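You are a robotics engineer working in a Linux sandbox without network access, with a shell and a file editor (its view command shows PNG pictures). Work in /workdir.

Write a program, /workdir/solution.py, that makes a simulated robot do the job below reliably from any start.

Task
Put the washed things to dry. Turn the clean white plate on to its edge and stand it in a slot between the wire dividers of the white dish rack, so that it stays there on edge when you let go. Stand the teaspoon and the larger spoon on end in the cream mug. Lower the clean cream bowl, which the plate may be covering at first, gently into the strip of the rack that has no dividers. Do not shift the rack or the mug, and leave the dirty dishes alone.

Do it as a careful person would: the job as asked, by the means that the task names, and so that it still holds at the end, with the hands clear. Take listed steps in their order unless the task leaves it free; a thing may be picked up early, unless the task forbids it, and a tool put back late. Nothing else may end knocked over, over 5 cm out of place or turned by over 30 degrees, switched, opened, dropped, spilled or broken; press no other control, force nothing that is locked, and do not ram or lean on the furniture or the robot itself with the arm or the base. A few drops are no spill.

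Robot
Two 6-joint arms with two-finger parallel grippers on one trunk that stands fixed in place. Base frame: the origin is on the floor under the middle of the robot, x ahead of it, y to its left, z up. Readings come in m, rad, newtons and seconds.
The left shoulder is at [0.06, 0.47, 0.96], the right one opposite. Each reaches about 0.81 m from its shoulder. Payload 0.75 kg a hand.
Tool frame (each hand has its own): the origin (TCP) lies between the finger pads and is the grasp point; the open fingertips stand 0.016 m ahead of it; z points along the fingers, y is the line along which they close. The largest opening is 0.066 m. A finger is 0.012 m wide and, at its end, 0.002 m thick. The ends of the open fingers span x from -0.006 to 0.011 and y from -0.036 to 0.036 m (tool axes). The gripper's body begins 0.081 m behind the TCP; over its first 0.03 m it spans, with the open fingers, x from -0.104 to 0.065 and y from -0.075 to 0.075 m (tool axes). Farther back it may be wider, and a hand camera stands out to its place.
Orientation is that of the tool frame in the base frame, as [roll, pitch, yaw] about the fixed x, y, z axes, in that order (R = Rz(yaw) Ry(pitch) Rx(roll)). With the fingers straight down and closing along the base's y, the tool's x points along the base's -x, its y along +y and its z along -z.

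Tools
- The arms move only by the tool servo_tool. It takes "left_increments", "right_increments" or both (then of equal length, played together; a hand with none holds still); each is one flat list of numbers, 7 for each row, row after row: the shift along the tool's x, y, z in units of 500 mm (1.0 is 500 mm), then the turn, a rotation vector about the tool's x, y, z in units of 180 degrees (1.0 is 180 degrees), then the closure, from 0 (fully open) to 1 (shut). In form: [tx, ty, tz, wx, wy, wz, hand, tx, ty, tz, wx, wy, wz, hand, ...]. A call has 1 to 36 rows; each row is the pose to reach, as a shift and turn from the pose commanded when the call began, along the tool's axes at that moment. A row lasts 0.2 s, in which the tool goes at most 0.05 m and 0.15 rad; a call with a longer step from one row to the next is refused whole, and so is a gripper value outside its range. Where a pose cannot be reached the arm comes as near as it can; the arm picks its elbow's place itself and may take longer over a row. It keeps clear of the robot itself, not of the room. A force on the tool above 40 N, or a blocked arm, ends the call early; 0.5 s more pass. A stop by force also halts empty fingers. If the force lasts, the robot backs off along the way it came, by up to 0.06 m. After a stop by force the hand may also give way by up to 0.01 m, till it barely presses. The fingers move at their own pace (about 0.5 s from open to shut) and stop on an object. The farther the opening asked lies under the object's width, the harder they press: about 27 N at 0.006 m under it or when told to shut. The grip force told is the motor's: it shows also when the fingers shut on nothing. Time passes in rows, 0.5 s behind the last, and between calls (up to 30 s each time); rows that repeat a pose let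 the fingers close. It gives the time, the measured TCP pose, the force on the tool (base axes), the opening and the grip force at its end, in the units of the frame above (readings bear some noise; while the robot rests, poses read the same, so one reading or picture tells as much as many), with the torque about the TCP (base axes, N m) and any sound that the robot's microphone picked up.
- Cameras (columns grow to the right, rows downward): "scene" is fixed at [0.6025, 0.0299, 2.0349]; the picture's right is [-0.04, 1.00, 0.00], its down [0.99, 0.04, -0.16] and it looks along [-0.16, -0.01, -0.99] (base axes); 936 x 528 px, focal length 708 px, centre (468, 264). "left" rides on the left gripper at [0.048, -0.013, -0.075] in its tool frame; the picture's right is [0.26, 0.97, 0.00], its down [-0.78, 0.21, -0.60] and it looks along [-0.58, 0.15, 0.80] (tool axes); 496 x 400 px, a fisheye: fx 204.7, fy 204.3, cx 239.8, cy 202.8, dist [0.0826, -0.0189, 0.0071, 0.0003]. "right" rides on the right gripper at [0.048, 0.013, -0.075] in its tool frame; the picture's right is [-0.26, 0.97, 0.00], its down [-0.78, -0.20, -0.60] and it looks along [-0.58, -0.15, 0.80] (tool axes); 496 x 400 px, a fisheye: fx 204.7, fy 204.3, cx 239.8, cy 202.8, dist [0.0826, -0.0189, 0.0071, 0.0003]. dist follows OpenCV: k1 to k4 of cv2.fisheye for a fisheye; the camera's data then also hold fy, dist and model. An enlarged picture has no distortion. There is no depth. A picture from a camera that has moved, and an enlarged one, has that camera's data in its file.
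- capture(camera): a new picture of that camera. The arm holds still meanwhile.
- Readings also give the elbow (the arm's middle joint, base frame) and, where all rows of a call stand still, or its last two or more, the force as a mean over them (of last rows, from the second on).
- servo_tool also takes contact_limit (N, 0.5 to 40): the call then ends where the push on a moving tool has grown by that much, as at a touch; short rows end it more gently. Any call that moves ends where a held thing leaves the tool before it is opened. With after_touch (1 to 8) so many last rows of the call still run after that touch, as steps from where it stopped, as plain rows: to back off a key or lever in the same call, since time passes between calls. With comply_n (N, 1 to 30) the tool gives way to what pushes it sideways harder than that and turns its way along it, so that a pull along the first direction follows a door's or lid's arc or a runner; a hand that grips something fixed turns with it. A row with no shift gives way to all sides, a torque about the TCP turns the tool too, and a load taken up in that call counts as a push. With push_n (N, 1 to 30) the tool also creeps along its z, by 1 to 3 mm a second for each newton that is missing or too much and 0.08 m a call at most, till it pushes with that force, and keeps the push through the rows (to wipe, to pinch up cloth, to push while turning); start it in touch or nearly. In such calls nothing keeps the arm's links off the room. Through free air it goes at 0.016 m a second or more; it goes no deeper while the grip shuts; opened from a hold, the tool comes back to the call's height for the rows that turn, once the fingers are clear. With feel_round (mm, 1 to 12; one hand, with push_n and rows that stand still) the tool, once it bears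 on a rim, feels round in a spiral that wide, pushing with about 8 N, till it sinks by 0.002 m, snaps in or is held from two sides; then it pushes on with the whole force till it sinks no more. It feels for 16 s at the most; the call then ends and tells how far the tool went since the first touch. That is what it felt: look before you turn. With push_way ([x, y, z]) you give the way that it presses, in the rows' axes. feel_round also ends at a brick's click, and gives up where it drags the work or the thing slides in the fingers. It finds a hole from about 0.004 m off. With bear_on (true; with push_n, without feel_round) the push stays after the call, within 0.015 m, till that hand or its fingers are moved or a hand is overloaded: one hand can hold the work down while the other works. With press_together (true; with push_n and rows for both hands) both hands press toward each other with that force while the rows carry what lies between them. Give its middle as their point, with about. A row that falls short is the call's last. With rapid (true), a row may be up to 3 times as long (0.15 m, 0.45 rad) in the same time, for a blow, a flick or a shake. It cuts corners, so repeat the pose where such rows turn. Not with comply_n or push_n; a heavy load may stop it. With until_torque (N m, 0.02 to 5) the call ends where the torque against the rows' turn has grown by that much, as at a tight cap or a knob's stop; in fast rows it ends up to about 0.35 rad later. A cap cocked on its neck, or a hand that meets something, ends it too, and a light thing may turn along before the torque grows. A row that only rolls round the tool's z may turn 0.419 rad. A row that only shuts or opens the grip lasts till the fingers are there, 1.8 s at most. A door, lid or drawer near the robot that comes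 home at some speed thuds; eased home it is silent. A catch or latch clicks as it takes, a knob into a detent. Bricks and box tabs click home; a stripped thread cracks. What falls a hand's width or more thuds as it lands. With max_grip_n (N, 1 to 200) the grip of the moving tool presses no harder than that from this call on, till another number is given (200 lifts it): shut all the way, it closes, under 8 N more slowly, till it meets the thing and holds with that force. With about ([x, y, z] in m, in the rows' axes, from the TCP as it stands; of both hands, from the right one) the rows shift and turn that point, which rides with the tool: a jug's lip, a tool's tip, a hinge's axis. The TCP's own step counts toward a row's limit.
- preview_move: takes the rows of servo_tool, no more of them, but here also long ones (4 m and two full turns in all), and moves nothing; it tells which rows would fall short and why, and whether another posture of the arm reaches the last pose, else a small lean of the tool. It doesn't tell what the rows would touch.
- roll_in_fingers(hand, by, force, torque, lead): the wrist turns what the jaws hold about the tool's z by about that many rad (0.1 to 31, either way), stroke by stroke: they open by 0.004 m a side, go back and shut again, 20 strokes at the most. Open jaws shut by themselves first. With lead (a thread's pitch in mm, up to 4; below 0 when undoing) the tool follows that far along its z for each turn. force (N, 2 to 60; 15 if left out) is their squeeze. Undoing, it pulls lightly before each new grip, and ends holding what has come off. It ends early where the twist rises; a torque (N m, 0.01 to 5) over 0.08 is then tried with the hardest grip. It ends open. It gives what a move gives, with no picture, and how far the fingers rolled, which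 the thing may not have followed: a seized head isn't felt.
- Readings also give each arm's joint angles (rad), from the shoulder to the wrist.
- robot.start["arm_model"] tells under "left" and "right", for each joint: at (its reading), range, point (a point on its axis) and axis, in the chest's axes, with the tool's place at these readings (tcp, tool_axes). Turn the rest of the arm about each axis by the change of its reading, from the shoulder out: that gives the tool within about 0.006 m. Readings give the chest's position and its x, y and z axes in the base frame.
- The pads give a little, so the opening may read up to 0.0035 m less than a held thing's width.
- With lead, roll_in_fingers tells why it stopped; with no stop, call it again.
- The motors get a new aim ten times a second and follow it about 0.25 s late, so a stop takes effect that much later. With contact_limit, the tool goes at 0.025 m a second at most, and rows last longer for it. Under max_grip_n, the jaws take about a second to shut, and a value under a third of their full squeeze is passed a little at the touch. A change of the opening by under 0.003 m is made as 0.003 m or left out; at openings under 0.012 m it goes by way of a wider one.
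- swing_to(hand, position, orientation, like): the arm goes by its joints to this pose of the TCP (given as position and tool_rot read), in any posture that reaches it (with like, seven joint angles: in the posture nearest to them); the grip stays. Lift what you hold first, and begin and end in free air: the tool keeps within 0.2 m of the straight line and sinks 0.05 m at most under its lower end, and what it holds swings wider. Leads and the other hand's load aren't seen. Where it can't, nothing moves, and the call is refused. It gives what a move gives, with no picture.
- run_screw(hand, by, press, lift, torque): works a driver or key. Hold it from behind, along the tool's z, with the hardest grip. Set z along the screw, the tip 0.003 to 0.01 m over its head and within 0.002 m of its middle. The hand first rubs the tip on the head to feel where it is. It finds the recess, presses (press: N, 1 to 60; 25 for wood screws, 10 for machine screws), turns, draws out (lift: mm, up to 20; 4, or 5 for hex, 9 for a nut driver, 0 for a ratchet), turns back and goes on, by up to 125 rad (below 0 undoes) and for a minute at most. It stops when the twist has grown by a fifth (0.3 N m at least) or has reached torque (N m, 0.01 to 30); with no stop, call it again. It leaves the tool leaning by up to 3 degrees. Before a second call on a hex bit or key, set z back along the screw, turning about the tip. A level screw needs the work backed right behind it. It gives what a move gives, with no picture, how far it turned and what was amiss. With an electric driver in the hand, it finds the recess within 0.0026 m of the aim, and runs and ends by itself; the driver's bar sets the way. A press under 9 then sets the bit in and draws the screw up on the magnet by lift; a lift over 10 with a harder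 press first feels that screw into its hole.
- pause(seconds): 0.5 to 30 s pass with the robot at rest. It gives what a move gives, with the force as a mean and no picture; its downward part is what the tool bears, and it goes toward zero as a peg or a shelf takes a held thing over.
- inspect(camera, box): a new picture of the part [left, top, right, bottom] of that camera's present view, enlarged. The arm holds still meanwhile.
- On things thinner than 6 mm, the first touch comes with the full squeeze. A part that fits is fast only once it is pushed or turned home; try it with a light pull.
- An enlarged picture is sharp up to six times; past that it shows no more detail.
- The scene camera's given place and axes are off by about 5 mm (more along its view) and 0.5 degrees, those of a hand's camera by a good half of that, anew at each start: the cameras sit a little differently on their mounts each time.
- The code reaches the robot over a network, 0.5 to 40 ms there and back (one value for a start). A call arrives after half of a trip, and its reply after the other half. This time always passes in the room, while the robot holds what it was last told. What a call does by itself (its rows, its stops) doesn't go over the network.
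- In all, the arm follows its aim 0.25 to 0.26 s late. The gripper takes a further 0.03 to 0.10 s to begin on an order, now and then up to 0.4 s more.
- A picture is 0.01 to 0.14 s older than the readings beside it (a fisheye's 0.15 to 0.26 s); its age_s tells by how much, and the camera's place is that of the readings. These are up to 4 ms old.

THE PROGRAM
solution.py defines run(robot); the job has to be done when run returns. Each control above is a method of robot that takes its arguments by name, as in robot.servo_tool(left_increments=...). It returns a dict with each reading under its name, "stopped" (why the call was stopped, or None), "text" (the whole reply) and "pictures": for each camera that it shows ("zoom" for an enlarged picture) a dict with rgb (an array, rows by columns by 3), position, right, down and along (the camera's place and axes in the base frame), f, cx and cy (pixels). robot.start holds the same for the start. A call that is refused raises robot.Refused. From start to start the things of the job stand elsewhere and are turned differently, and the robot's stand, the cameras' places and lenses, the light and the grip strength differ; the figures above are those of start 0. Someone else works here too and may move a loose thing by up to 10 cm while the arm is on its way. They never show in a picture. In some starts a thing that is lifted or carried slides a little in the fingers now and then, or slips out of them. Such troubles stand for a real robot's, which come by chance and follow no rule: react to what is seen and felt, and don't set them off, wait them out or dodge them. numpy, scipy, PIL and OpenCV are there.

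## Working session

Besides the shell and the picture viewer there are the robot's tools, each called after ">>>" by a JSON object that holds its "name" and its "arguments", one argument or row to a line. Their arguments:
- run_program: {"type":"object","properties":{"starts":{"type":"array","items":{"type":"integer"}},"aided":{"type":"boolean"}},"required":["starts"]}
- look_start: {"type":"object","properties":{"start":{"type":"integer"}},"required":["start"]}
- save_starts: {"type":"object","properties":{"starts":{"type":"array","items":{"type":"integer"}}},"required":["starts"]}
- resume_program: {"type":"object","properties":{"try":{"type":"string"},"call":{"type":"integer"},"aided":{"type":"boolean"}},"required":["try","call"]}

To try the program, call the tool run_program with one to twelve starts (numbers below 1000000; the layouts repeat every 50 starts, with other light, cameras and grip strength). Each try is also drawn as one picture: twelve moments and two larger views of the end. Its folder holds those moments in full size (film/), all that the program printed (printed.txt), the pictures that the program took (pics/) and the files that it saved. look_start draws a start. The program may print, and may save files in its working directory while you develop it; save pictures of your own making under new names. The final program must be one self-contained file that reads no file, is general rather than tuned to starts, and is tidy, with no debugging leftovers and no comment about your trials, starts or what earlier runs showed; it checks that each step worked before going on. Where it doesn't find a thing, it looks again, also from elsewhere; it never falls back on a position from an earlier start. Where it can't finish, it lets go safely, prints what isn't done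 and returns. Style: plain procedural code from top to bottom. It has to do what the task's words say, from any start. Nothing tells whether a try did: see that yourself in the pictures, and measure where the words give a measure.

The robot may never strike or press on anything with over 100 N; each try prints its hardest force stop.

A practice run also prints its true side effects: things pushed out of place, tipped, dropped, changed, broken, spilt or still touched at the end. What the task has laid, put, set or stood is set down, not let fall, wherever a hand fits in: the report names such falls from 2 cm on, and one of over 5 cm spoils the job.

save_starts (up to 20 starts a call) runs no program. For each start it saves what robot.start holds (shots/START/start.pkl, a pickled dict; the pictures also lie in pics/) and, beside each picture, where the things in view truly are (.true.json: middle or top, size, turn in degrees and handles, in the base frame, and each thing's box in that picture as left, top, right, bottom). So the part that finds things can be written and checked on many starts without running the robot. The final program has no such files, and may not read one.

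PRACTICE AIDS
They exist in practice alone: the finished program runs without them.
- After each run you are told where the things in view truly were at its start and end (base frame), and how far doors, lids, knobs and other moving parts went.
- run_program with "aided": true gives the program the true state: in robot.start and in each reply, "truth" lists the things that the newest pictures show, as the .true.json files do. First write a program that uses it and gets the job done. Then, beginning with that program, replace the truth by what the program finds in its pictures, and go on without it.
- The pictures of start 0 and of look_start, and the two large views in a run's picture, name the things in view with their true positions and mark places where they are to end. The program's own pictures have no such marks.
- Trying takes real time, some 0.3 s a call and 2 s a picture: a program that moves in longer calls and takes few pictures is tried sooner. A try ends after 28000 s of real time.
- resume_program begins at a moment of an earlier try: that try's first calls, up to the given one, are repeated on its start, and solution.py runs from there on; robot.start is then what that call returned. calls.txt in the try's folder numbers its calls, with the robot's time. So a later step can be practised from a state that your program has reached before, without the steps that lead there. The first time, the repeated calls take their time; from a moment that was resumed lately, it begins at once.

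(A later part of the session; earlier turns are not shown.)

>>> {"name": "run_program", "arguments": {
  "starts": [40,41,42,43,44,45,46,47,48,49],
  "aided": false
}}

```text
start 40: the program ran to its end; ended at 961 s after 742 calls; force stops 0; side effects: none; picture: runs/040_start40/film.png
truly, at the start (base frame, m): side plate middle [0.46, 0.43, 0.972], turned -90.0 degrees; dish rack top [0.435, 0.089, 0.924], turned -87.0 degrees; teaspoon middle [0.348, -0.233, 0.907], turned -1.0 degrees; drying mug top [0.501, -0.253, 0.907], turned -79.0 degrees; spoon middle [0.309, -0.295, 0.909], turned -180.0 degrees; cereal bowl middle [0.46, 0.43, 0.934], turned -90.0 degrees; dish rack top [0.306, 0.041, 0.924], turned -87.0 degrees; dish rack middle [0.389, 0.046, 0.963], turned -87.0 degrees; dish cloth middle [0.39, -0.697, 0.904], its own corners [[0.253, -0.58, 0.903], [0.267, -0.831, 0.904], [0.526, -0.817, 0.905], [0.509, -0.561, 0.903]], 100% lying open; mug middle [0.504, -0.271, 0.947], turned -79.0 degrees; front ring knob middle [0.613, -0.309, 0.913], turned to 0.0 degrees (shut 0.0, open 270.0)
truly, at the end (base frame, m): side plate middle [0.409, 0.17, 1.017], turned -5.0 degrees; dish rack top [0.433, 0.089, 0.925], turned -87.0 degrees; teaspoon middle [0.489, -0.232, 0.973], turned -70.0 degrees; drying mug top [0.501, -0.253, 0.907], turned -79.0 degrees; spoon middle [0.498, -0.223, 0.984], turned -66.0 degrees; cereal bowl middle [0.314, -0.078, 0.96], turned 150.0 degrees; dish rack top [0.304, 0.042, 0.919], turned -87.0 degrees; spray bottle trigger middle [0.364, 0.711, 1.125], turned to -0.0 degrees (shut 0.0, open 20.0); spray bottle middle [0.4, 0.705, 1.035], turned -10.0 degrees; mug middle [0.504, -0.271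, 0.947], turned -79.0 degrees; front ring knob middle [0.613, -0.309, 0.913], turned to 0.0 degrees (shut 0.0, open 270.0); dishwasher program dial middle [0.263, -0.363, 0.782], turned to 0.0 degrees (shut 0.0, open 240.0)
truly, parts that move: front ring knob turns from 0 (shut) to 270 (open) degrees: 0 at the start, 0 to 0 on the way, 0 at the end; dishwasher program dial turns from 0 (shut) to 240 (open) degrees: 0 at the start, 0 to 0 on the way, 0 at the end; spray bottle trigger turns from 0 (shut) to 20 (open) degrees: -0 at the start, -0 to -0 on the way, -0 at the end; back ring knob turns from 0 (shut) to 270 (open) degrees: 0 at the start, 0 to 0 on the way, 0 at the end; kitchen scale tare button slides from 0 (shut) to 2 (open) mm: -0 at the start, -0 to -0 on the way, -0 at the end; top drawer slides from 0 (shut) to 475 (open) mm: 0 at the start, 0 to 0 on the way, 0 at the end; second drawer slides from 0 (shut) to 475 (open) mm: 0 at the start, 0 to 0 on the way, 0 at the end; kettle switch turns from 0 (shut) to 14 (open) degrees: 0 at the start, 0 to 0 on the way, 0 at the end
Trouble: the right arm stopped in row 1 (right hand): the held thing left the tool; the commanded pose is now the measured one
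Trouble: the fingers did not get a good hold of the teaspoon
Trouble: the fingers did not get a good hold of the teaspoon
Trouble: the fingers did not get a good hold of the teaspoon
All four things are put to dry.

start 41: the program ran to its end; ended at 660 s after 493 calls; force stops 0; side effects: none; picture: runs/040_start41/film.png
truly, at the start (base frame, m): side plate middle [0.46, 0.43, 0.972], turned -90.0 degrees; dish rack top [0.448, 0.09, 0.924], turned -90.0 degrees; teaspoon middle [0.325, -0.369, 0.907], turned -163.0 degrees; drying mug top [0.477, -0.359, 0.907], turned -96.0 degrees; spoon middle [0.309, -0.295, 0.909], turned -180.0 degrees; cereal bowl middle [0.46, 0.43, 0.934], turned -90.0 degrees; dish rack top [0.317, 0.05, 0.924], turned -90.0 degrees; mug middle [0.475, -0.377, 0.947], turned -96.0 degrees; dish rack middle [0.4, 0.05, 0.963], turned -90.0 degrees; dish cloth middle [0.39, -0.697, 0.904], its own corners [[0.253, -0.58, 0.903], [0.267, -0.831, 0.904], [0.526, -0.817, 0.905], [0.509, -0.561, 0.903]], 100% lying open; front ring knob middle [0.613, -0.309, 0.913], turned to 0.0 degrees (shut 0.0, open 270.0)
truly, at the end (base frame, m): side plate middle [0.432, 0.166, 1.02], turned -8.0 degrees; dish rack top [0.446, 0.089, 0.924], turned -90.0 degrees; teaspoon middle [0.494, -0.375, 0.972], turned 136.0 degrees; drying mug top [0.477, -0.359, 0.907], turned -96.0 degrees; spoon middle [0.504, -0.351, 0.983], turned -175.0 degrees; cereal bowl middle [0.324, -0.077, 0.958], turned -134.0 degrees; dish rack top [0.315, 0.05, 0.924], turned -90.0 degrees; spray bottle trigger middle [0.364, 0.711, 1.125], turned to -0.0 degrees (shut 0.0, open 20.0); mug middle [0.475, -0.377, 0.947], turned -96.0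 degrees; spray bottle middle [0.4, 0.705, 1.035], turned -10.0 degrees; front ring knob middle [0.613, -0.309, 0.913], turned to 0.0 degrees (shut 0.0, open 270.0)
truly, parts that move: front ring knob turns from 0 (shut) to 270 (open) degrees: 0 at the start, 0 to 0 on the way, 0 at the end; dishwasher program dial turns from 0 (shut) to 240 (open) degrees: 0 at the start, 0 to 0 on the way, 0 at the end; spray bottle trigger turns from 0 (shut) to 20 (open) degrees: -0 at the start, -0 to -0 on the way, -0 at the end; back ring knob turns from 0 (shut) to 270 (open) degrees: 0 at the start, 0 to 0 on the way, 0 at the end; kitchen scale tare button slides from 0 (shut) to 2 (open) mm: -0 at the start, -0 to -0 on the way, -0 at the end; top drawer slides from 0 (shut) to 475 (open) mm: 0 at the start, 0 to 0 on the way, 0 at the end; kettle switch turns from 0 (shut) to 14 (open) degrees: 0 at the start, 0 to 0 on the way, 0 at the end; second drawer slides from 0 (shut) to 475 (open) mm: 0 at the start, 0 to 0 on the way, 0 at the end
All four things are put to dry.

start 42: the program ran to its end; ended at 755 s after 598 calls; force stops 0; side effects: none; picture: runs/040_start42/film.png
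truly, at the start (base frame, m): side plate middle [0.46, 0.38, 0.972], turned -90.0 degrees; dish rack top [0.437, 0.078, 0.924], turned -88.0 degrees; teaspoon middle [0.37, -0.32, 0.907], turned -180.0 degrees; drying mug top [0.48, -0.3, 0.907], turned -90.0 degrees; spoon middle [0.309, -0.345, 0.909], turned -180.0 degrees; dish rack top [0.308, 0.033, 0.924], turned -88.0 degrees; mug middle [0.48, -0.318, 0.947], turned -90.0 degrees; dish rack middle [0.391, 0.036, 0.963], turned -88.0 degrees; dish cloth middle [0.39, -0.747, 0.904], its own corners [[0.253, -0.63, 0.903], [0.267, -0.881, 0.904], [0.526, -0.867, 0.905], [0.509, -0.611, 0.903]], 100% lying open; front ring knob middle [0.613, -0.359, 0.913], turned to 0.0 degrees (shut 0.0, open 270.0)
truly, at the end (base frame, m): side plate middle [0.427, 0.153, 1.021], turned -5.0 degrees; dish rack top [0.438, 0.077, 0.924], turned -88.0 degrees; teaspoon middle [0.485, -0.279, 0.971], turned -74.0 degrees; drying mug top [0.48, -0.3, 0.907], turned -90.0 degrees; spoon middle [0.469, -0.274, 0.984], turned -83.0 degrees; cereal bowl middle [0.318, -0.084, 0.958], turned -138.0 degrees; dish rack top [0.308, 0.032, 0.924], turned -88.0 degrees; spray bottle trigger middle [0.364, 0.661, 1.125], turned to -0.0 degrees (shut 0.0, open 20.0); spray bottle middle [0.4, 0.655, 1.035], turned -10.0 degrees; mug middle [0.48, -0.318, 0.947], turned -90.0 degrees; front ring knob middle [0.613, -0.359, 0.913], turned to 0.0 degrees (shut 0.0, open 270.0); kitchen scale tare button middle [0.299, 0.765, 0.919], slid to -0.0 (shut 0.0, open 0.002)
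truly, parts that move: front ring knob turns from 0 (shut) to 270 (open) degrees: 0 at the start, 0 to 0 on the way, 0 at the end; dishwasher program dial turns from 0 (shut) to 240 (open) degrees: 0 at the start, 0 to 0 on the way, 0 at the end; spray bottle trigger turns from 0 (shut) to 20 (open) degrees: -0 at the start, -0 to -0 on the way, -0 at the end; kitchen scale tare button slides from 0 (shut) to 2 (open) mm: -0 at the start, -0 to -0 on the way, -0 at the end; back ring knob turns from 0 (shut) to 270 (open) degrees: 0 at the start, 0 to 0 on the way, 0 at the end; top drawer slides from 0 (shut) to 475 (open) mm: 0 at the start, 0 to 0 on the way, 0 at the end; second drawer slides from 0 (shut) to 475 (open) mm: 0 at the start, 0 to 0 on the way, 0 at the end; kettle switch turns from 0 (shut) to 14 (open) degrees: 0 at the start, 0 to 0 on the way, 0 at the end
Trouble: the bowl has been moved
All four things are put to dry.

start 43: the program ran to its end; ended at 798 s after 613 calls; force stops 0; side effects: none; picture: runs/040_start43/film.png
truly, at the start (base frame, m): side plate middle [0.51, 0.38, 0.972], turned -90.0 degrees; teaspoon middle [0.368, -0.247, 0.907], turned -176.0 degrees; spoon middle [0.359, -0.345, 0.909], turned -180.0 degrees; cereal bowl middle [0.51, 0.38, 0.934], turned -90.0 degrees; dish rack top [0.367, 0.0, 0.924], turned -90.0 degrees; mug middle [0.535, -0.346, 0.947], turned 10.0 degrees; dish rack middle [0.45, 0.0, 0.963], turned -90.0 degrees; dishwasher program dial middle [0.313, -0.413, 0.782], turned to 0.0 degrees (shut 0.0, open 240.0); dish cloth middle [0.44, -0.747, 0.904], its own corners [[0.303, -0.63, 0.903], [0.317, -0.881, 0.904], [0.576, -0.867, 0.905], [0.559, -0.611, 0.903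]], 100% lying open
truly, at the end (base frame, m): side plate middle [0.484, 0.146, 1.02], turned -8.0 degrees; dish rack top [0.498, 0.039, 0.924], turned -90.0 degrees; teaspoon middle [0.522, -0.337, 0.966], turned -161.0 degrees; spoon middle [0.512, -0.323, 0.983], turned -76.0 degrees; cereal bowl middle [0.373, -0.058, 0.958], turned 179.0 degrees; dish rack top [0.367, -0.001, 0.924], turned -90.0 degrees; spray bottle trigger middle [0.414, 0.661, 1.125], turned to -0.0 degrees (shut 0.0, open 20.0); mug middle [0.534, -0.346, 0.947], turned 10.0 degrees; spray bottle middle [0.45, 0.655, 1.035], turned -10.0 degrees; front ring knob middle [0.663, -0.359, 0.913], turned to 0.0 degrees (shut 0.0, open 270.0); cooker hood low fan button middle [0.654, -0.428, 1.562], slid to -0.0 (shut 0.0, open 0.002); cooker hood high fan button middle [0.654, -0.463, 1.562], slid to -0.0 (shut 0.0, open 0.002); cooker hood light button middle [0.654, -0.378, 1.562], slid to -0.0 (shut 0.0, open 0.002)
truly, parts that move: dishwasher program dial turns from 0 (shut) to 240 (open) degrees: 0 at the start, 0 to 0 on the way, 0 at the end; dishwasher power button slides from 0 (shut) to 2 (open) mm: -0 at the start, -0 to -0 on the way, -0 at the end; back ring knob turns from 0 (shut) to 270 (open) degrees: 0 at the start, 0 to 0 on the way, 0 at the end; front ring knob turns from 0 (shut) to 270 (open) degrees: 0 at the start, 0 to 0 on the way, 0 at the end; cooker hood low fan button slides from 0 (shut) to 2 (open) mm: -0 at the start, -0 to -0 on the way, -0 at the end; cooker hood high fan button slides from 0 (shut) to 2 (open) mm: -0 at the start, -0 to -0 on the way, -0 at the end; cooker hood light button slides from 0 (shut) to 2 (open) mm: -0 at the start, -0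 to -0 on the way, -0 at the end; spray bottle trigger turns from 0 (shut) to 20 (open) degrees: -0 at the start, -0 to -0 on the way, -0 at the end
Trouble: the fingers did not get a good hold of the teaspoon
Trouble: the fingers did not get a good hold of the teaspoon
Trouble: the right arm stopped in row 5 (right hand): the held thing left the tool; the commanded pose is now the measured one
All four things are put to dry.

start 44: the program ran to its end; ended at 602 s after 481 calls; force stops 0; side effects: none; picture: runs/040_start44/film.png
truly, at the start (base frame, m): side plate middle [0.51, 0.43, 0.972], turned -90.0 degrees; dish rack top [0.49, 0.116, 0.924], turned -87.0 degrees; teaspoon middle [0.362, -0.213, 0.907], turned 20.0 degrees; spoon middle [0.359, -0.295, 0.909], turned -180.0 degrees; dish rack top [0.361, 0.069, 0.924], turned -87.0 degrees; dish rack middle [0.444, 0.074, 0.963], turned -87.0 degrees; mug middle [0.53, -0.314, 0.947], turned -175.0 degrees; dish cloth middle [0.44, -0.697, 0.904], its own corners [[0.303, -0.58, 0.903], [0.317, -0.831, 0.904], [0.576, -0.817, 0.905], [0.559, -0.561, 0.903]], 100% lying open; dishwasher program dial middle [0.313, -0.363, 0.782], turned to 0.0 degrees (shut 0.0, open 240.0)
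truly, at the end (base frame, m): side plate middle [0.475, 0.193, 1.02], turned -5.0 degrees; dish rack top [0.489, 0.116, 0.924], turned -87.0 degrees; teaspoon middle [0.55, -0.287, 0.973], turned -91.0 degrees; drying mug top [0.548, -0.312, 0.907], turned -175.0 degrees; spoon middle [0.561, -0.289, 0.983], turned -115.0 degrees; cereal bowl middle [0.374, -0.053, 0.958], turned -131.0 degrees; dish rack top [0.36, 0.069, 0.924], turned -87.0 degrees; spray bottle middle [0.45, 0.705, 1.035], turned -10.0 degrees; mug middle [0.53, -0.314, 0.947], turned -175.0 degrees; front ring knob middle [0.663, -0.309, 0.913], turned to 0.0 degrees (shut 0.0, open 270.0)
truly, parts that move: dishwasher program dial turns from 0 (shut) to 240 (open) degrees: 0 at the start, 0 to 0 on the way, 0 at the end; spray bottle trigger turns from 0 (shut) to 20 (open) degrees: -0 at the start, -0 to -0 on the way, -0 at the end; kitchen scale tare button slides from 0 (shut) to 2 (open) mm: -0 at the start, -0 to -0 on the way, -0 at the end; back ring knob turns from 0 (shut) to 270 (open) degrees: 0 at the start, 0 to 0 on the way, 0 at the end; front ring knob turns from 0 (shut) to 270 (open) degrees: 0 at the start, 0 to 0 on the way, 0 at the end; kettle switch turns from 0 (shut) to 14 (open) degrees: 0 at the start, 0 to 0 on the way, 0 at the end; top drawer slides from 0 (shut) to 475 (open) mm: 0 at the start, 0 to 0 on the way, 0 at the end; second drawer slides from 0 (shut) to 475 (open) mm: 0 at the start, 0 to 0 on the way, 0 at the end
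All four things are put to dry.

start 45: the program ran to its end; ended at 1252 s after 916 calls; force stops 1, the hardest at 40 N; side effects: none; picture: runs/040_start45/film.png
truly, at the start (base frame, m): side plate middle [0.46, 0.43, 0.972], turned -90.0 degrees; dish rack top [0.448, 0.09, 0.924], turned -90.0 degrees; teaspoon middle [0.361, -0.402, 0.907], turned -72.0 degrees; drying mug top [0.48, -0.25, 0.907], turned -90.0 degrees; spoon middle [0.309, -0.295, 0.909], turned -180.0 degrees; cereal bowl middle [0.46, 0.43, 0.934], turned -90.0 degrees; dish rack top [0.317, 0.05, 0.924], turned -90.0 degrees; dish rack middle [0.4, 0.05, 0.963], turned -90.0 degrees; dish cloth middle [0.39, -0.697, 0.904], its own corners [[0.253, -0.58, 0.903], [0.267, -0.831, 0.904], [0.526, -0.817, 0.905], [0.509, -0.561, 0.903]], 100% lying open; mug middle [0.48, -0.268, 0.947], turned -90.0 degrees; front ring knob middle [0.613, -0.309, 0.913], turned to 0.0 degrees (shut 0.0, open 270.0)
truly, at the end (base frame, m): side plate middle [0.435, 0.147, 1.02], turned -11.0 degrees; dish rack top [0.441, 0.069, 0.924], turned -94.0 degrees; teaspoon middle [0.481, -0.225, 0.973], turned -109.0 degrees; drying mug top [0.48, -0.25, 0.907], turned -90.0 degrees; spoon middle [0.46, -0.23, 0.984], turned -63.0 degrees; cereal bowl middle [0.306, -0.084, 0.958], turned 95.0 degrees; dish rack top [0.307, 0.037, 0.924], turned -94.0 degrees; spray bottle trigger middle [0.364, 0.711, 1.125], turned to -0.0 degrees (shut 0.0, open 20.0); spray bottle middle [0.4, 0.705, 1.035], turned -10.0 degrees; mug middle [0.48, -0.268, 0.947], turned -90.0 degrees; front ring knob middle [0.613, -0.309, 0.913], turned to 0.0 degrees (shut 0.0, open 270.0)
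truly, parts that move: front ring knob turns from 0 (shut) to 270 (open) degrees: 0 at the start, 0 to 0 on the way, 0 at the end; dishwasher program dial turns from 0 (shut) to 240 (open) degrees: 0 at the start, 0 to 0 on the way, 0 at the end; spray bottle trigger turns from 0 (shut) to 20 (open) degrees: -0 at the start, -0 to -0 on the way, -0 at the end; back ring knob turns from 0 (shut) to 270 (open) degrees: 0 at the start, 0 to 0 on the way, 0 at the end; kitchen scale tare button slides from 0 (shut) to 2 (open) mm: -0 at the start, -0 to -0 on the way, -0 at the end; top drawer slides from 0 (shut) to 475 (open) mm: 0 at the start, 0 to 0 on the way, 0 at the end; kettle switch turns from 0 (shut) to 14 (open) degrees: 0 at the start, 0 to 0 on the way, 0 at the end; second drawer slides from 0 (shut) to 475 (open) mm: 0 at the start, 0 to 0 on the way, 0 at the end
Trouble: the left arm found no clear route
Trouble: the left arm found no clear route
Trouble: the left arm found no clear route
Trouble: the left arm found no clear route
Trouble: the left arm stopped in row 17 (left hand): the held thing left the tool; the commanded pose is now the measured one
Trouble: the bowl did not go right down
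Trouble: the bowl did not go right down
Trouble: the left arm has no room where it is to go
Trouble: the left arm stopped in row 1 (left hand): the force on the tool passed its limit at 40 N (the readings are from after the stop); the commanded pose is now the measured one
Trouble: the bowl is not to be seen
All four things are put to dry.

start 46: the program ran to its end; ended at 593 s after 473 calls; force stops 0; side effects: none; picture: runs/040_start46/film.png
truly, at the start (base frame, m): side plate middle [0.61, 0.43, 0.972], turned -90.0 degrees; dish rack top [0.598, 0.09, 0.924], turned -90.0 degrees; teaspoon middle [0.511, -0.398, 0.907], turned -129.0 degrees; spoon middle [0.459, -0.295, 0.909], turned -180.0 degrees; cereal bowl middle [0.61, 0.43, 0.934], turned -90.0 degrees; dish rack top [0.467, 0.05, 0.924], turned -90.0 degrees; spray bottle trigger middle [0.514, 0.711, 1.125], turned to -0.0 degrees (shut 0.0, open 20.0); spray bottle middle [0.55, 0.705, 1.035], turned -10.0 degrees; dishwasher program dial middle [0.413, -0.363, 0.782], turned to 0.0 degrees (shut 0.0, open 240.0); dish cloth middle [0.54, -0.697, 0.904], its own corners [[0.403, -0.58, 0.903], [0.417, -0.831, 0.904], [0.676, -0.817, 0.905], [0.659, -0.561, 0.903]], 100% lying open
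truly, at the end (base frame, m): side plate middle [0.59, 0.197, 1.021], turned -12.0 degrees; dish rack top [0.598, 0.09, 0.924], turned -90.0 degrees; teaspoon middle [0.664, -0.264, 0.97], turned -109.0 degrees; drying mug top [0.653, -0.281, 0.907], turned -75.0 degrees; spoon middle [0.682, -0.282, 0.984], turned -163.0 degrees; cereal bowl middle [0.473, 0.02, 0.958], turned -177.0 degrees; dish rack top [0.467, 0.05, 0.924], turned -90.0 degrees; spray bottle trigger middle [0.514, 0.711, 1.125], turned to -0.0 degrees (shut 0.0, open 20.0); spray bottle middle [0.55, 0.705, 1.035], turned -10.0 degrees; mug middle [0.658, -0.298, 0.947], turned -75.0 degrees; dishwasher program dial middle [0.413, -0.363, 0.782], turned to 0.0 degrees (shut 0.0, open 240.0); front ring knob middle [0.763, -0.309, 0.913], turned to 0.0 degrees (shut 0.0, open 270.0)
truly, parts that move: spray bottle trigger turns from 0 (shut) to 20 (open) degrees: -0 at the start, -0 to -0 on the way, -0 at the end; dishwasher program dial turns from 0 (shut) to 240 (open) degrees: 0 at the start, 0 to 0 on the way, 0 at the end; front ring knob turns from 0 (shut) to 270 (open) degrees: 0 at the start, 0 to 0 on the way, 0 at the end; kitchen scale tare button slides from 0 (shut) to 2 (open) mm: -0 at the start, -0 to -0 on the way, -0 at the end; kettle switch turns from 0 (shut) to 14 (open) degrees: 0 at the start, 0 to 0 on the way, 0 at the end; top drawer slides from 0 (shut) to 475 (open) mm: 0 at the start, 0 to 0 on the way, 0 at the end; second drawer slides from 0 (shut) to 475 (open) mm: 0 at the start, 0 to 0 on the way, 0 at the end; cooker hood light button slides from 0 (shut) to 2 (open) mm: -0 at the start, -0 to -0 on the way, -0 at the end
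All four things are put to dry.

start 47: the program ran to its end; ended at 722 s after 567 calls; force stops 0; side effects: none; picture: runs/040_start47/film.png
truly, at the start (base frame, m): side plate middle [0.46, 0.38, 0.972], turned -90.0 degrees; dish rack top [0.435, 0.012, 0.924], turned -90.0 degrees; teaspoon middle [0.37, -0.32, 0.907], turned -180.0 degrees; spoon middle [0.309, -0.345, 0.909], turned -180.0 degrees; cereal bowl middle [0.46, 0.38, 0.934], turned -90.0 degrees; dish rack top [0.304, -0.028, 0.924], turned -90.0 degrees; mug middle [0.48, -0.318, 0.947], turned -90.0 degrees; dish rack middle [0.387, -0.028, 0.963], turned -90.0 degrees; dish cloth middle [0.39, -0.747, 0.904], its own corners [[0.253, -0.63, 0.903], [0.267, -0.881, 0.904], [0.526, -0.867, 0.905], [0.509, -0.611, 0.903]], 100% lying open; front ring knob middle [0.613, -0.359, 0.913], turned to 0.0 degrees (shut 0.0, open 270.0)
truly, at the end (base frame, m): side plate middle [0.43, 0.089, 1.021], turned -12.0 degrees; dish rack top [0.435, 0.012, 0.924], turned -90.0 degrees; teaspoon middle [0.481, -0.276, 0.972], turned -111.0 degrees; drying mug top [0.48, -0.3, 0.907], turned -90.0 degrees; spoon middle [0.469, -0.275, 0.983], turned -71.0 degrees; cereal bowl middle [0.309, -0.093, 0.965], turned 116.0 degrees; dish rack top [0.304, -0.028, 0.924], turned -90.0 degrees; spray bottle trigger middle [0.364, 0.661, 1.125], turned to -0.0 degrees (shut 0.0, open 20.0); mug middle [0.48, -0.318, 0.947], turned -90.0 degrees; spray bottle middle [0.4, 0.655, 1.035], turned -10.0 degrees; dish cloth middle [0.39, -0.747, 0.904], its own corners [[0.253, -0.63, 0.903], [0.267, -0.881, 0.904], [0.526, -0.867, 0.905], [0.509, -0.611, 0.903]], 100% lying open
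truly, parts that move: front ring knob turns from 0 (shut) to 270 (open) degrees: 0 at the start, 0 to 0 on the way, 0 at the end; spray bottle trigger turns from 0 (shut) to 20 (open) degrees: -0 at the start, -0 to -0 on the way, -0 at the end; back ring knob turns from 0 (shut) to 270 (open) degrees: 0 at the start, 0 to 0 on the way, 0 at the end; cooker hood low fan button slides from 0 (shut) to 2 (open) mm: -0 at the start, -0 to -0 on the way, -0 at the end; kitchen scale tare button slides from 0 (shut) to 2 (open) mm: -0 at the start, -0 to -0 on the way, -0 at the end; dishwasher program dial turns from 0 (shut) to 240 (open) degrees: 0 at the start, 0 to 0 on the way, 0 at the end; top drawer slides from 0 (shut) to 475 (open) mm: 0 at the start, 0 to 0 on the way, 0 at the end; second drawer slides from 0 (shut) to 475 (open) mm: 0 at the start, 0 to 0 on the way, 0 at the end
All four things are put to dry.

start 48: the program ran to its end; ended at 717 s after 562 calls; force stops 0; side effects: none; picture: runs/040_start48/film.png
truly, at the start (base frame, m): side plate middle [0.46, 0.33, 0.972], turned -90.0 degrees; dish rack top [0.357, -0.09, 0.924], turned 87.0 degrees; teaspoon middle [0.37, -0.37, 0.907], turned -180.0 degrees; drying mug top [0.501, -0.355, 0.907], turned -94.0 degrees; spoon middle [0.309, -0.395, 0.909], turned -180.0 degrees; dish rack top [0.49, -0.056, 0.924], turned 87.0 degrees; spray bottle trigger middle [0.364, 0.611, 1.125], turned to -0.0 degrees (shut 0.0, open 20.0); spray bottle middle [0.4, 0.605, 1.035], turned -10.0 degrees; mug middle [0.5, -0.373, 0.947], turned -94.0 degrees; kitchen scale tare button middle [0.299, 0.715, 0.919], slid to -0.0 (shut 0.0, open 0.002); kitchen scale middle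 [0.385, 0.77, 0.909], turned -90.0 degrees; front ring knob middle [0.613, -0.409, 0.913], turned to 0.0 degrees (shut 0.0, open 270.0); kettle switch middle [0.596, 0.668, 0.938], turned to 0.0 degrees (shut 0.0, open 14.0); dish cloth middle [0.39, -0.797, 0.904], its own corners [[0.253, -0.68, 0.903], [0.267, -0.931, 0.904], [0.526, -0.917, 0.905], [0.509, -0.661, 0.903]], 100% lying open; back ring knob middle [0.613, -0.289, 0.913], turned to 0.0 degrees (shut 0.0, open 270.0)
truly, at the end (base frame, m): side plate middle [0.37, -0.058, 1.022], turned -3.0 degrees; dish rack top [0.357, -0.09, 0.924], turned 87.0 degrees; teaspoon middle [0.487, -0.338, 0.969], turned -104.0 degrees; drying mug top [0.501, -0.355, 0.907], turned -94.0 degrees; spoon middle [0.535, -0.361, 0.989], turned 160.0 degrees; cereal bowl middle [0.489, 0.063, 0.958], turned -126.0 degrees; dish rack top [0.49, -0.056, 0.924], turned 87.0 degrees; spray bottle middle [0.4, 0.605, 1.035], turned -10.0 degrees; mug middle [0.5, -0.373, 0.947], turned -94.0 degrees; front ring knob middle [0.613, -0.409, 0.913], turned to 0.0 degrees (shut 0.0, open 270.0)
truly, parts that move: spray bottle trigger turns from 0 (shut) to 20 (open) degrees: -0 at the start, -0 to -0 on the way, -0 at the end; kitchen scale tare button slides from 0 (shut) to 2 (open) mm: -0 at the start, -0 to -0 on the way, -0 at the end; front ring knob turns from 0 (shut) to 270 (open) degrees: 0 at the start, 0 to 0 on the way, 0 at the end; kettle switch turns from 0 (shut) to 14 (open) degrees: 0 at the start, 0 to 0 on the way, 0 at the end; back ring knob turns from 0 (shut) to 270 (open) degrees: 0 at the start, 0 to 0 on the way, 0 at the end; dishwasher program dial turns from 0 (shut) to 240 (open) degrees: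 0 at the start, 0 to 0 on the way, 0 at the end; top drawer slides from 0 (shut) to 475 (open) mm: 0 at the start, 0 to 0 on the way, 0 at the end; second drawer slides from 0 (shut) to 475 (open) mm: 0 at the start, 0 to 0 on the way, 0 at the end
All four things are put to dry.

start 49: the program ran to its end; ended at 1263 s after 854 calls; force stops 0; side effects: none; picture: runs/040_start49/film.png
truly, at the start (base frame, m): side plate middle [0.46, 0.38, 0.972], turned -90.0 degrees; dish rack top [0.377, 0.149, 0.919], turned 1.0 degrees; teaspoon middle [0.415, -0.269, 0.907], turned -171.0 degrees; drying mug top [0.48, -0.398, 0.907], turned -13.0 degrees; spoon middle [0.309, -0.345, 0.909], turned -180.0 degrees; dish rack top [0.418, 0.019, 0.929], turned 1.0 degrees; mug middle [0.497, -0.402, 0.947], turned -13.0 degrees; dish rack middle [0.416, 0.104, 0.963], turned 1.0 degrees; dish cloth middle [0.39, -0.747, 0.904], its own corners [[0.253, -0.63, 0.903], [0.267, -0.881, 0.904], [0.526, -0.867, 0.905], [0.509, -0.611, 0.903]], 100% lying open; front ring knob middle [0.613, -0.359, 0.913], turned to 0.0 degrees (shut 0.0, open 270.0)
truly, at the end (base frame, m): side plate middle [0.262, 0.152, 1.004], turned 94.0 degrees; dish rack top [0.374, 0.152, 0.913], turned 0.0 degrees; teaspoon middle [0.489, -0.406, 0.967], turned 65.0 degrees; drying mug top [0.482, -0.392, 0.907], turned -14.0 degrees; spoon middle [0.476, -0.354, 0.994], turned -95.0 degrees; cereal bowl middle [0.495, 0.028, 0.953], turned -129.0 degrees; dish rack top [0.414, 0.021, 0.915], turned 0.0 degrees; spray bottle trigger middle [0.364, 0.661, 1.125], turned to -0.0 degrees (shut 0.0, open 20.0); spray bottle middle [0.4, 0.655, 1.035], turned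 -10.0 degrees; mug middle [0.5, -0.396, 0.947], turned -14.0 degrees; kitchen scale tare button middle [0.299, 0.765, 0.919], slid to -0.0 (shut 0.0, open 0.002); front ring knob middle [0.613, -0.359, 0.913], turned to 0.0 degrees (shut 0.0, open 270.0); back ring knob middle [0.613, -0.239, 0.913], turned to 0.0 degrees (shut 0.0, open 270.0); kettle switch middle [0.596, 0.718, 0.938], turned to 0.0 degrees (shut 0.0, open 14.0); kitchen scale middle [0.385, 0.82, 0.909], turned -90.0 degrees
truly, parts that move: front ring knob turns from 0 (shut) to 270 (open) degrees: 0 at the start, 0 to 0 on the way, 0 at the end; spray bottle trigger turns from 0 (shut) to 20 (open) degrees: -0 at the start, -0 to -0 on the way, -0 at the end; kitchen scale tare button slides from 0 (shut) to 2 (open) mm: -0 at the start, -0 to -0 on the way, -0 at the end; kettle lid turns from 0 (shut) to 82 (open) degrees: -0 at the start, -0 to -0 on the way, -0 at the end; kettle switch turns from 0 (shut) to 14 (open) degrees: 0 at the start, 0 to 0 on the way, 0 at the end; back ring knob turns from 0 (shut) to 270 (open) degrees: 0 at the start, 0 to 0 on the way, 0 at the end; top drawer slides from 0 (shut) to 475 (open) mm: 0 at the start, 0 to 0 on the way, 0 at the end; second drawer slides from 0 (shut) to 475 (open) mm: 0 at the start, 0 to 0 on the way, 0 at the end
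Trouble: the teaspoon did not go right down
Trouble: the teaspoon is not where it was
Trouble: the hand was held up on its way to the teaspoon
Trouble: the hand was held up on its way to the spoon
All four things are put to dry.
```

```bash
cd /workdir
cp solution.py dev/solution_run040.py; ls runs/040_start45 runs/040_start45/pics | head -20; ls runs/040_start45/pics | wc -l; head -5 runs/040_start45/calls.txt | cut -c1-200
```

```text
runs/040_start45:
calls.txt
film
film.png
pics
printed.txt
solution.py

runs/040_start45/pics:
000_left.json
000_left.png
000_right.json
000_right.png
000_scene.json
000_scene.png
001_zoom.json
001_zoom.png
002_zoom.json
002_zoom.png
005_left.json
416
1 0.2 s inspect
2 4.1 s inspect
3 6.3 s servo_tool
4 6.3 s capture
5 10.8 s servo_tool
```

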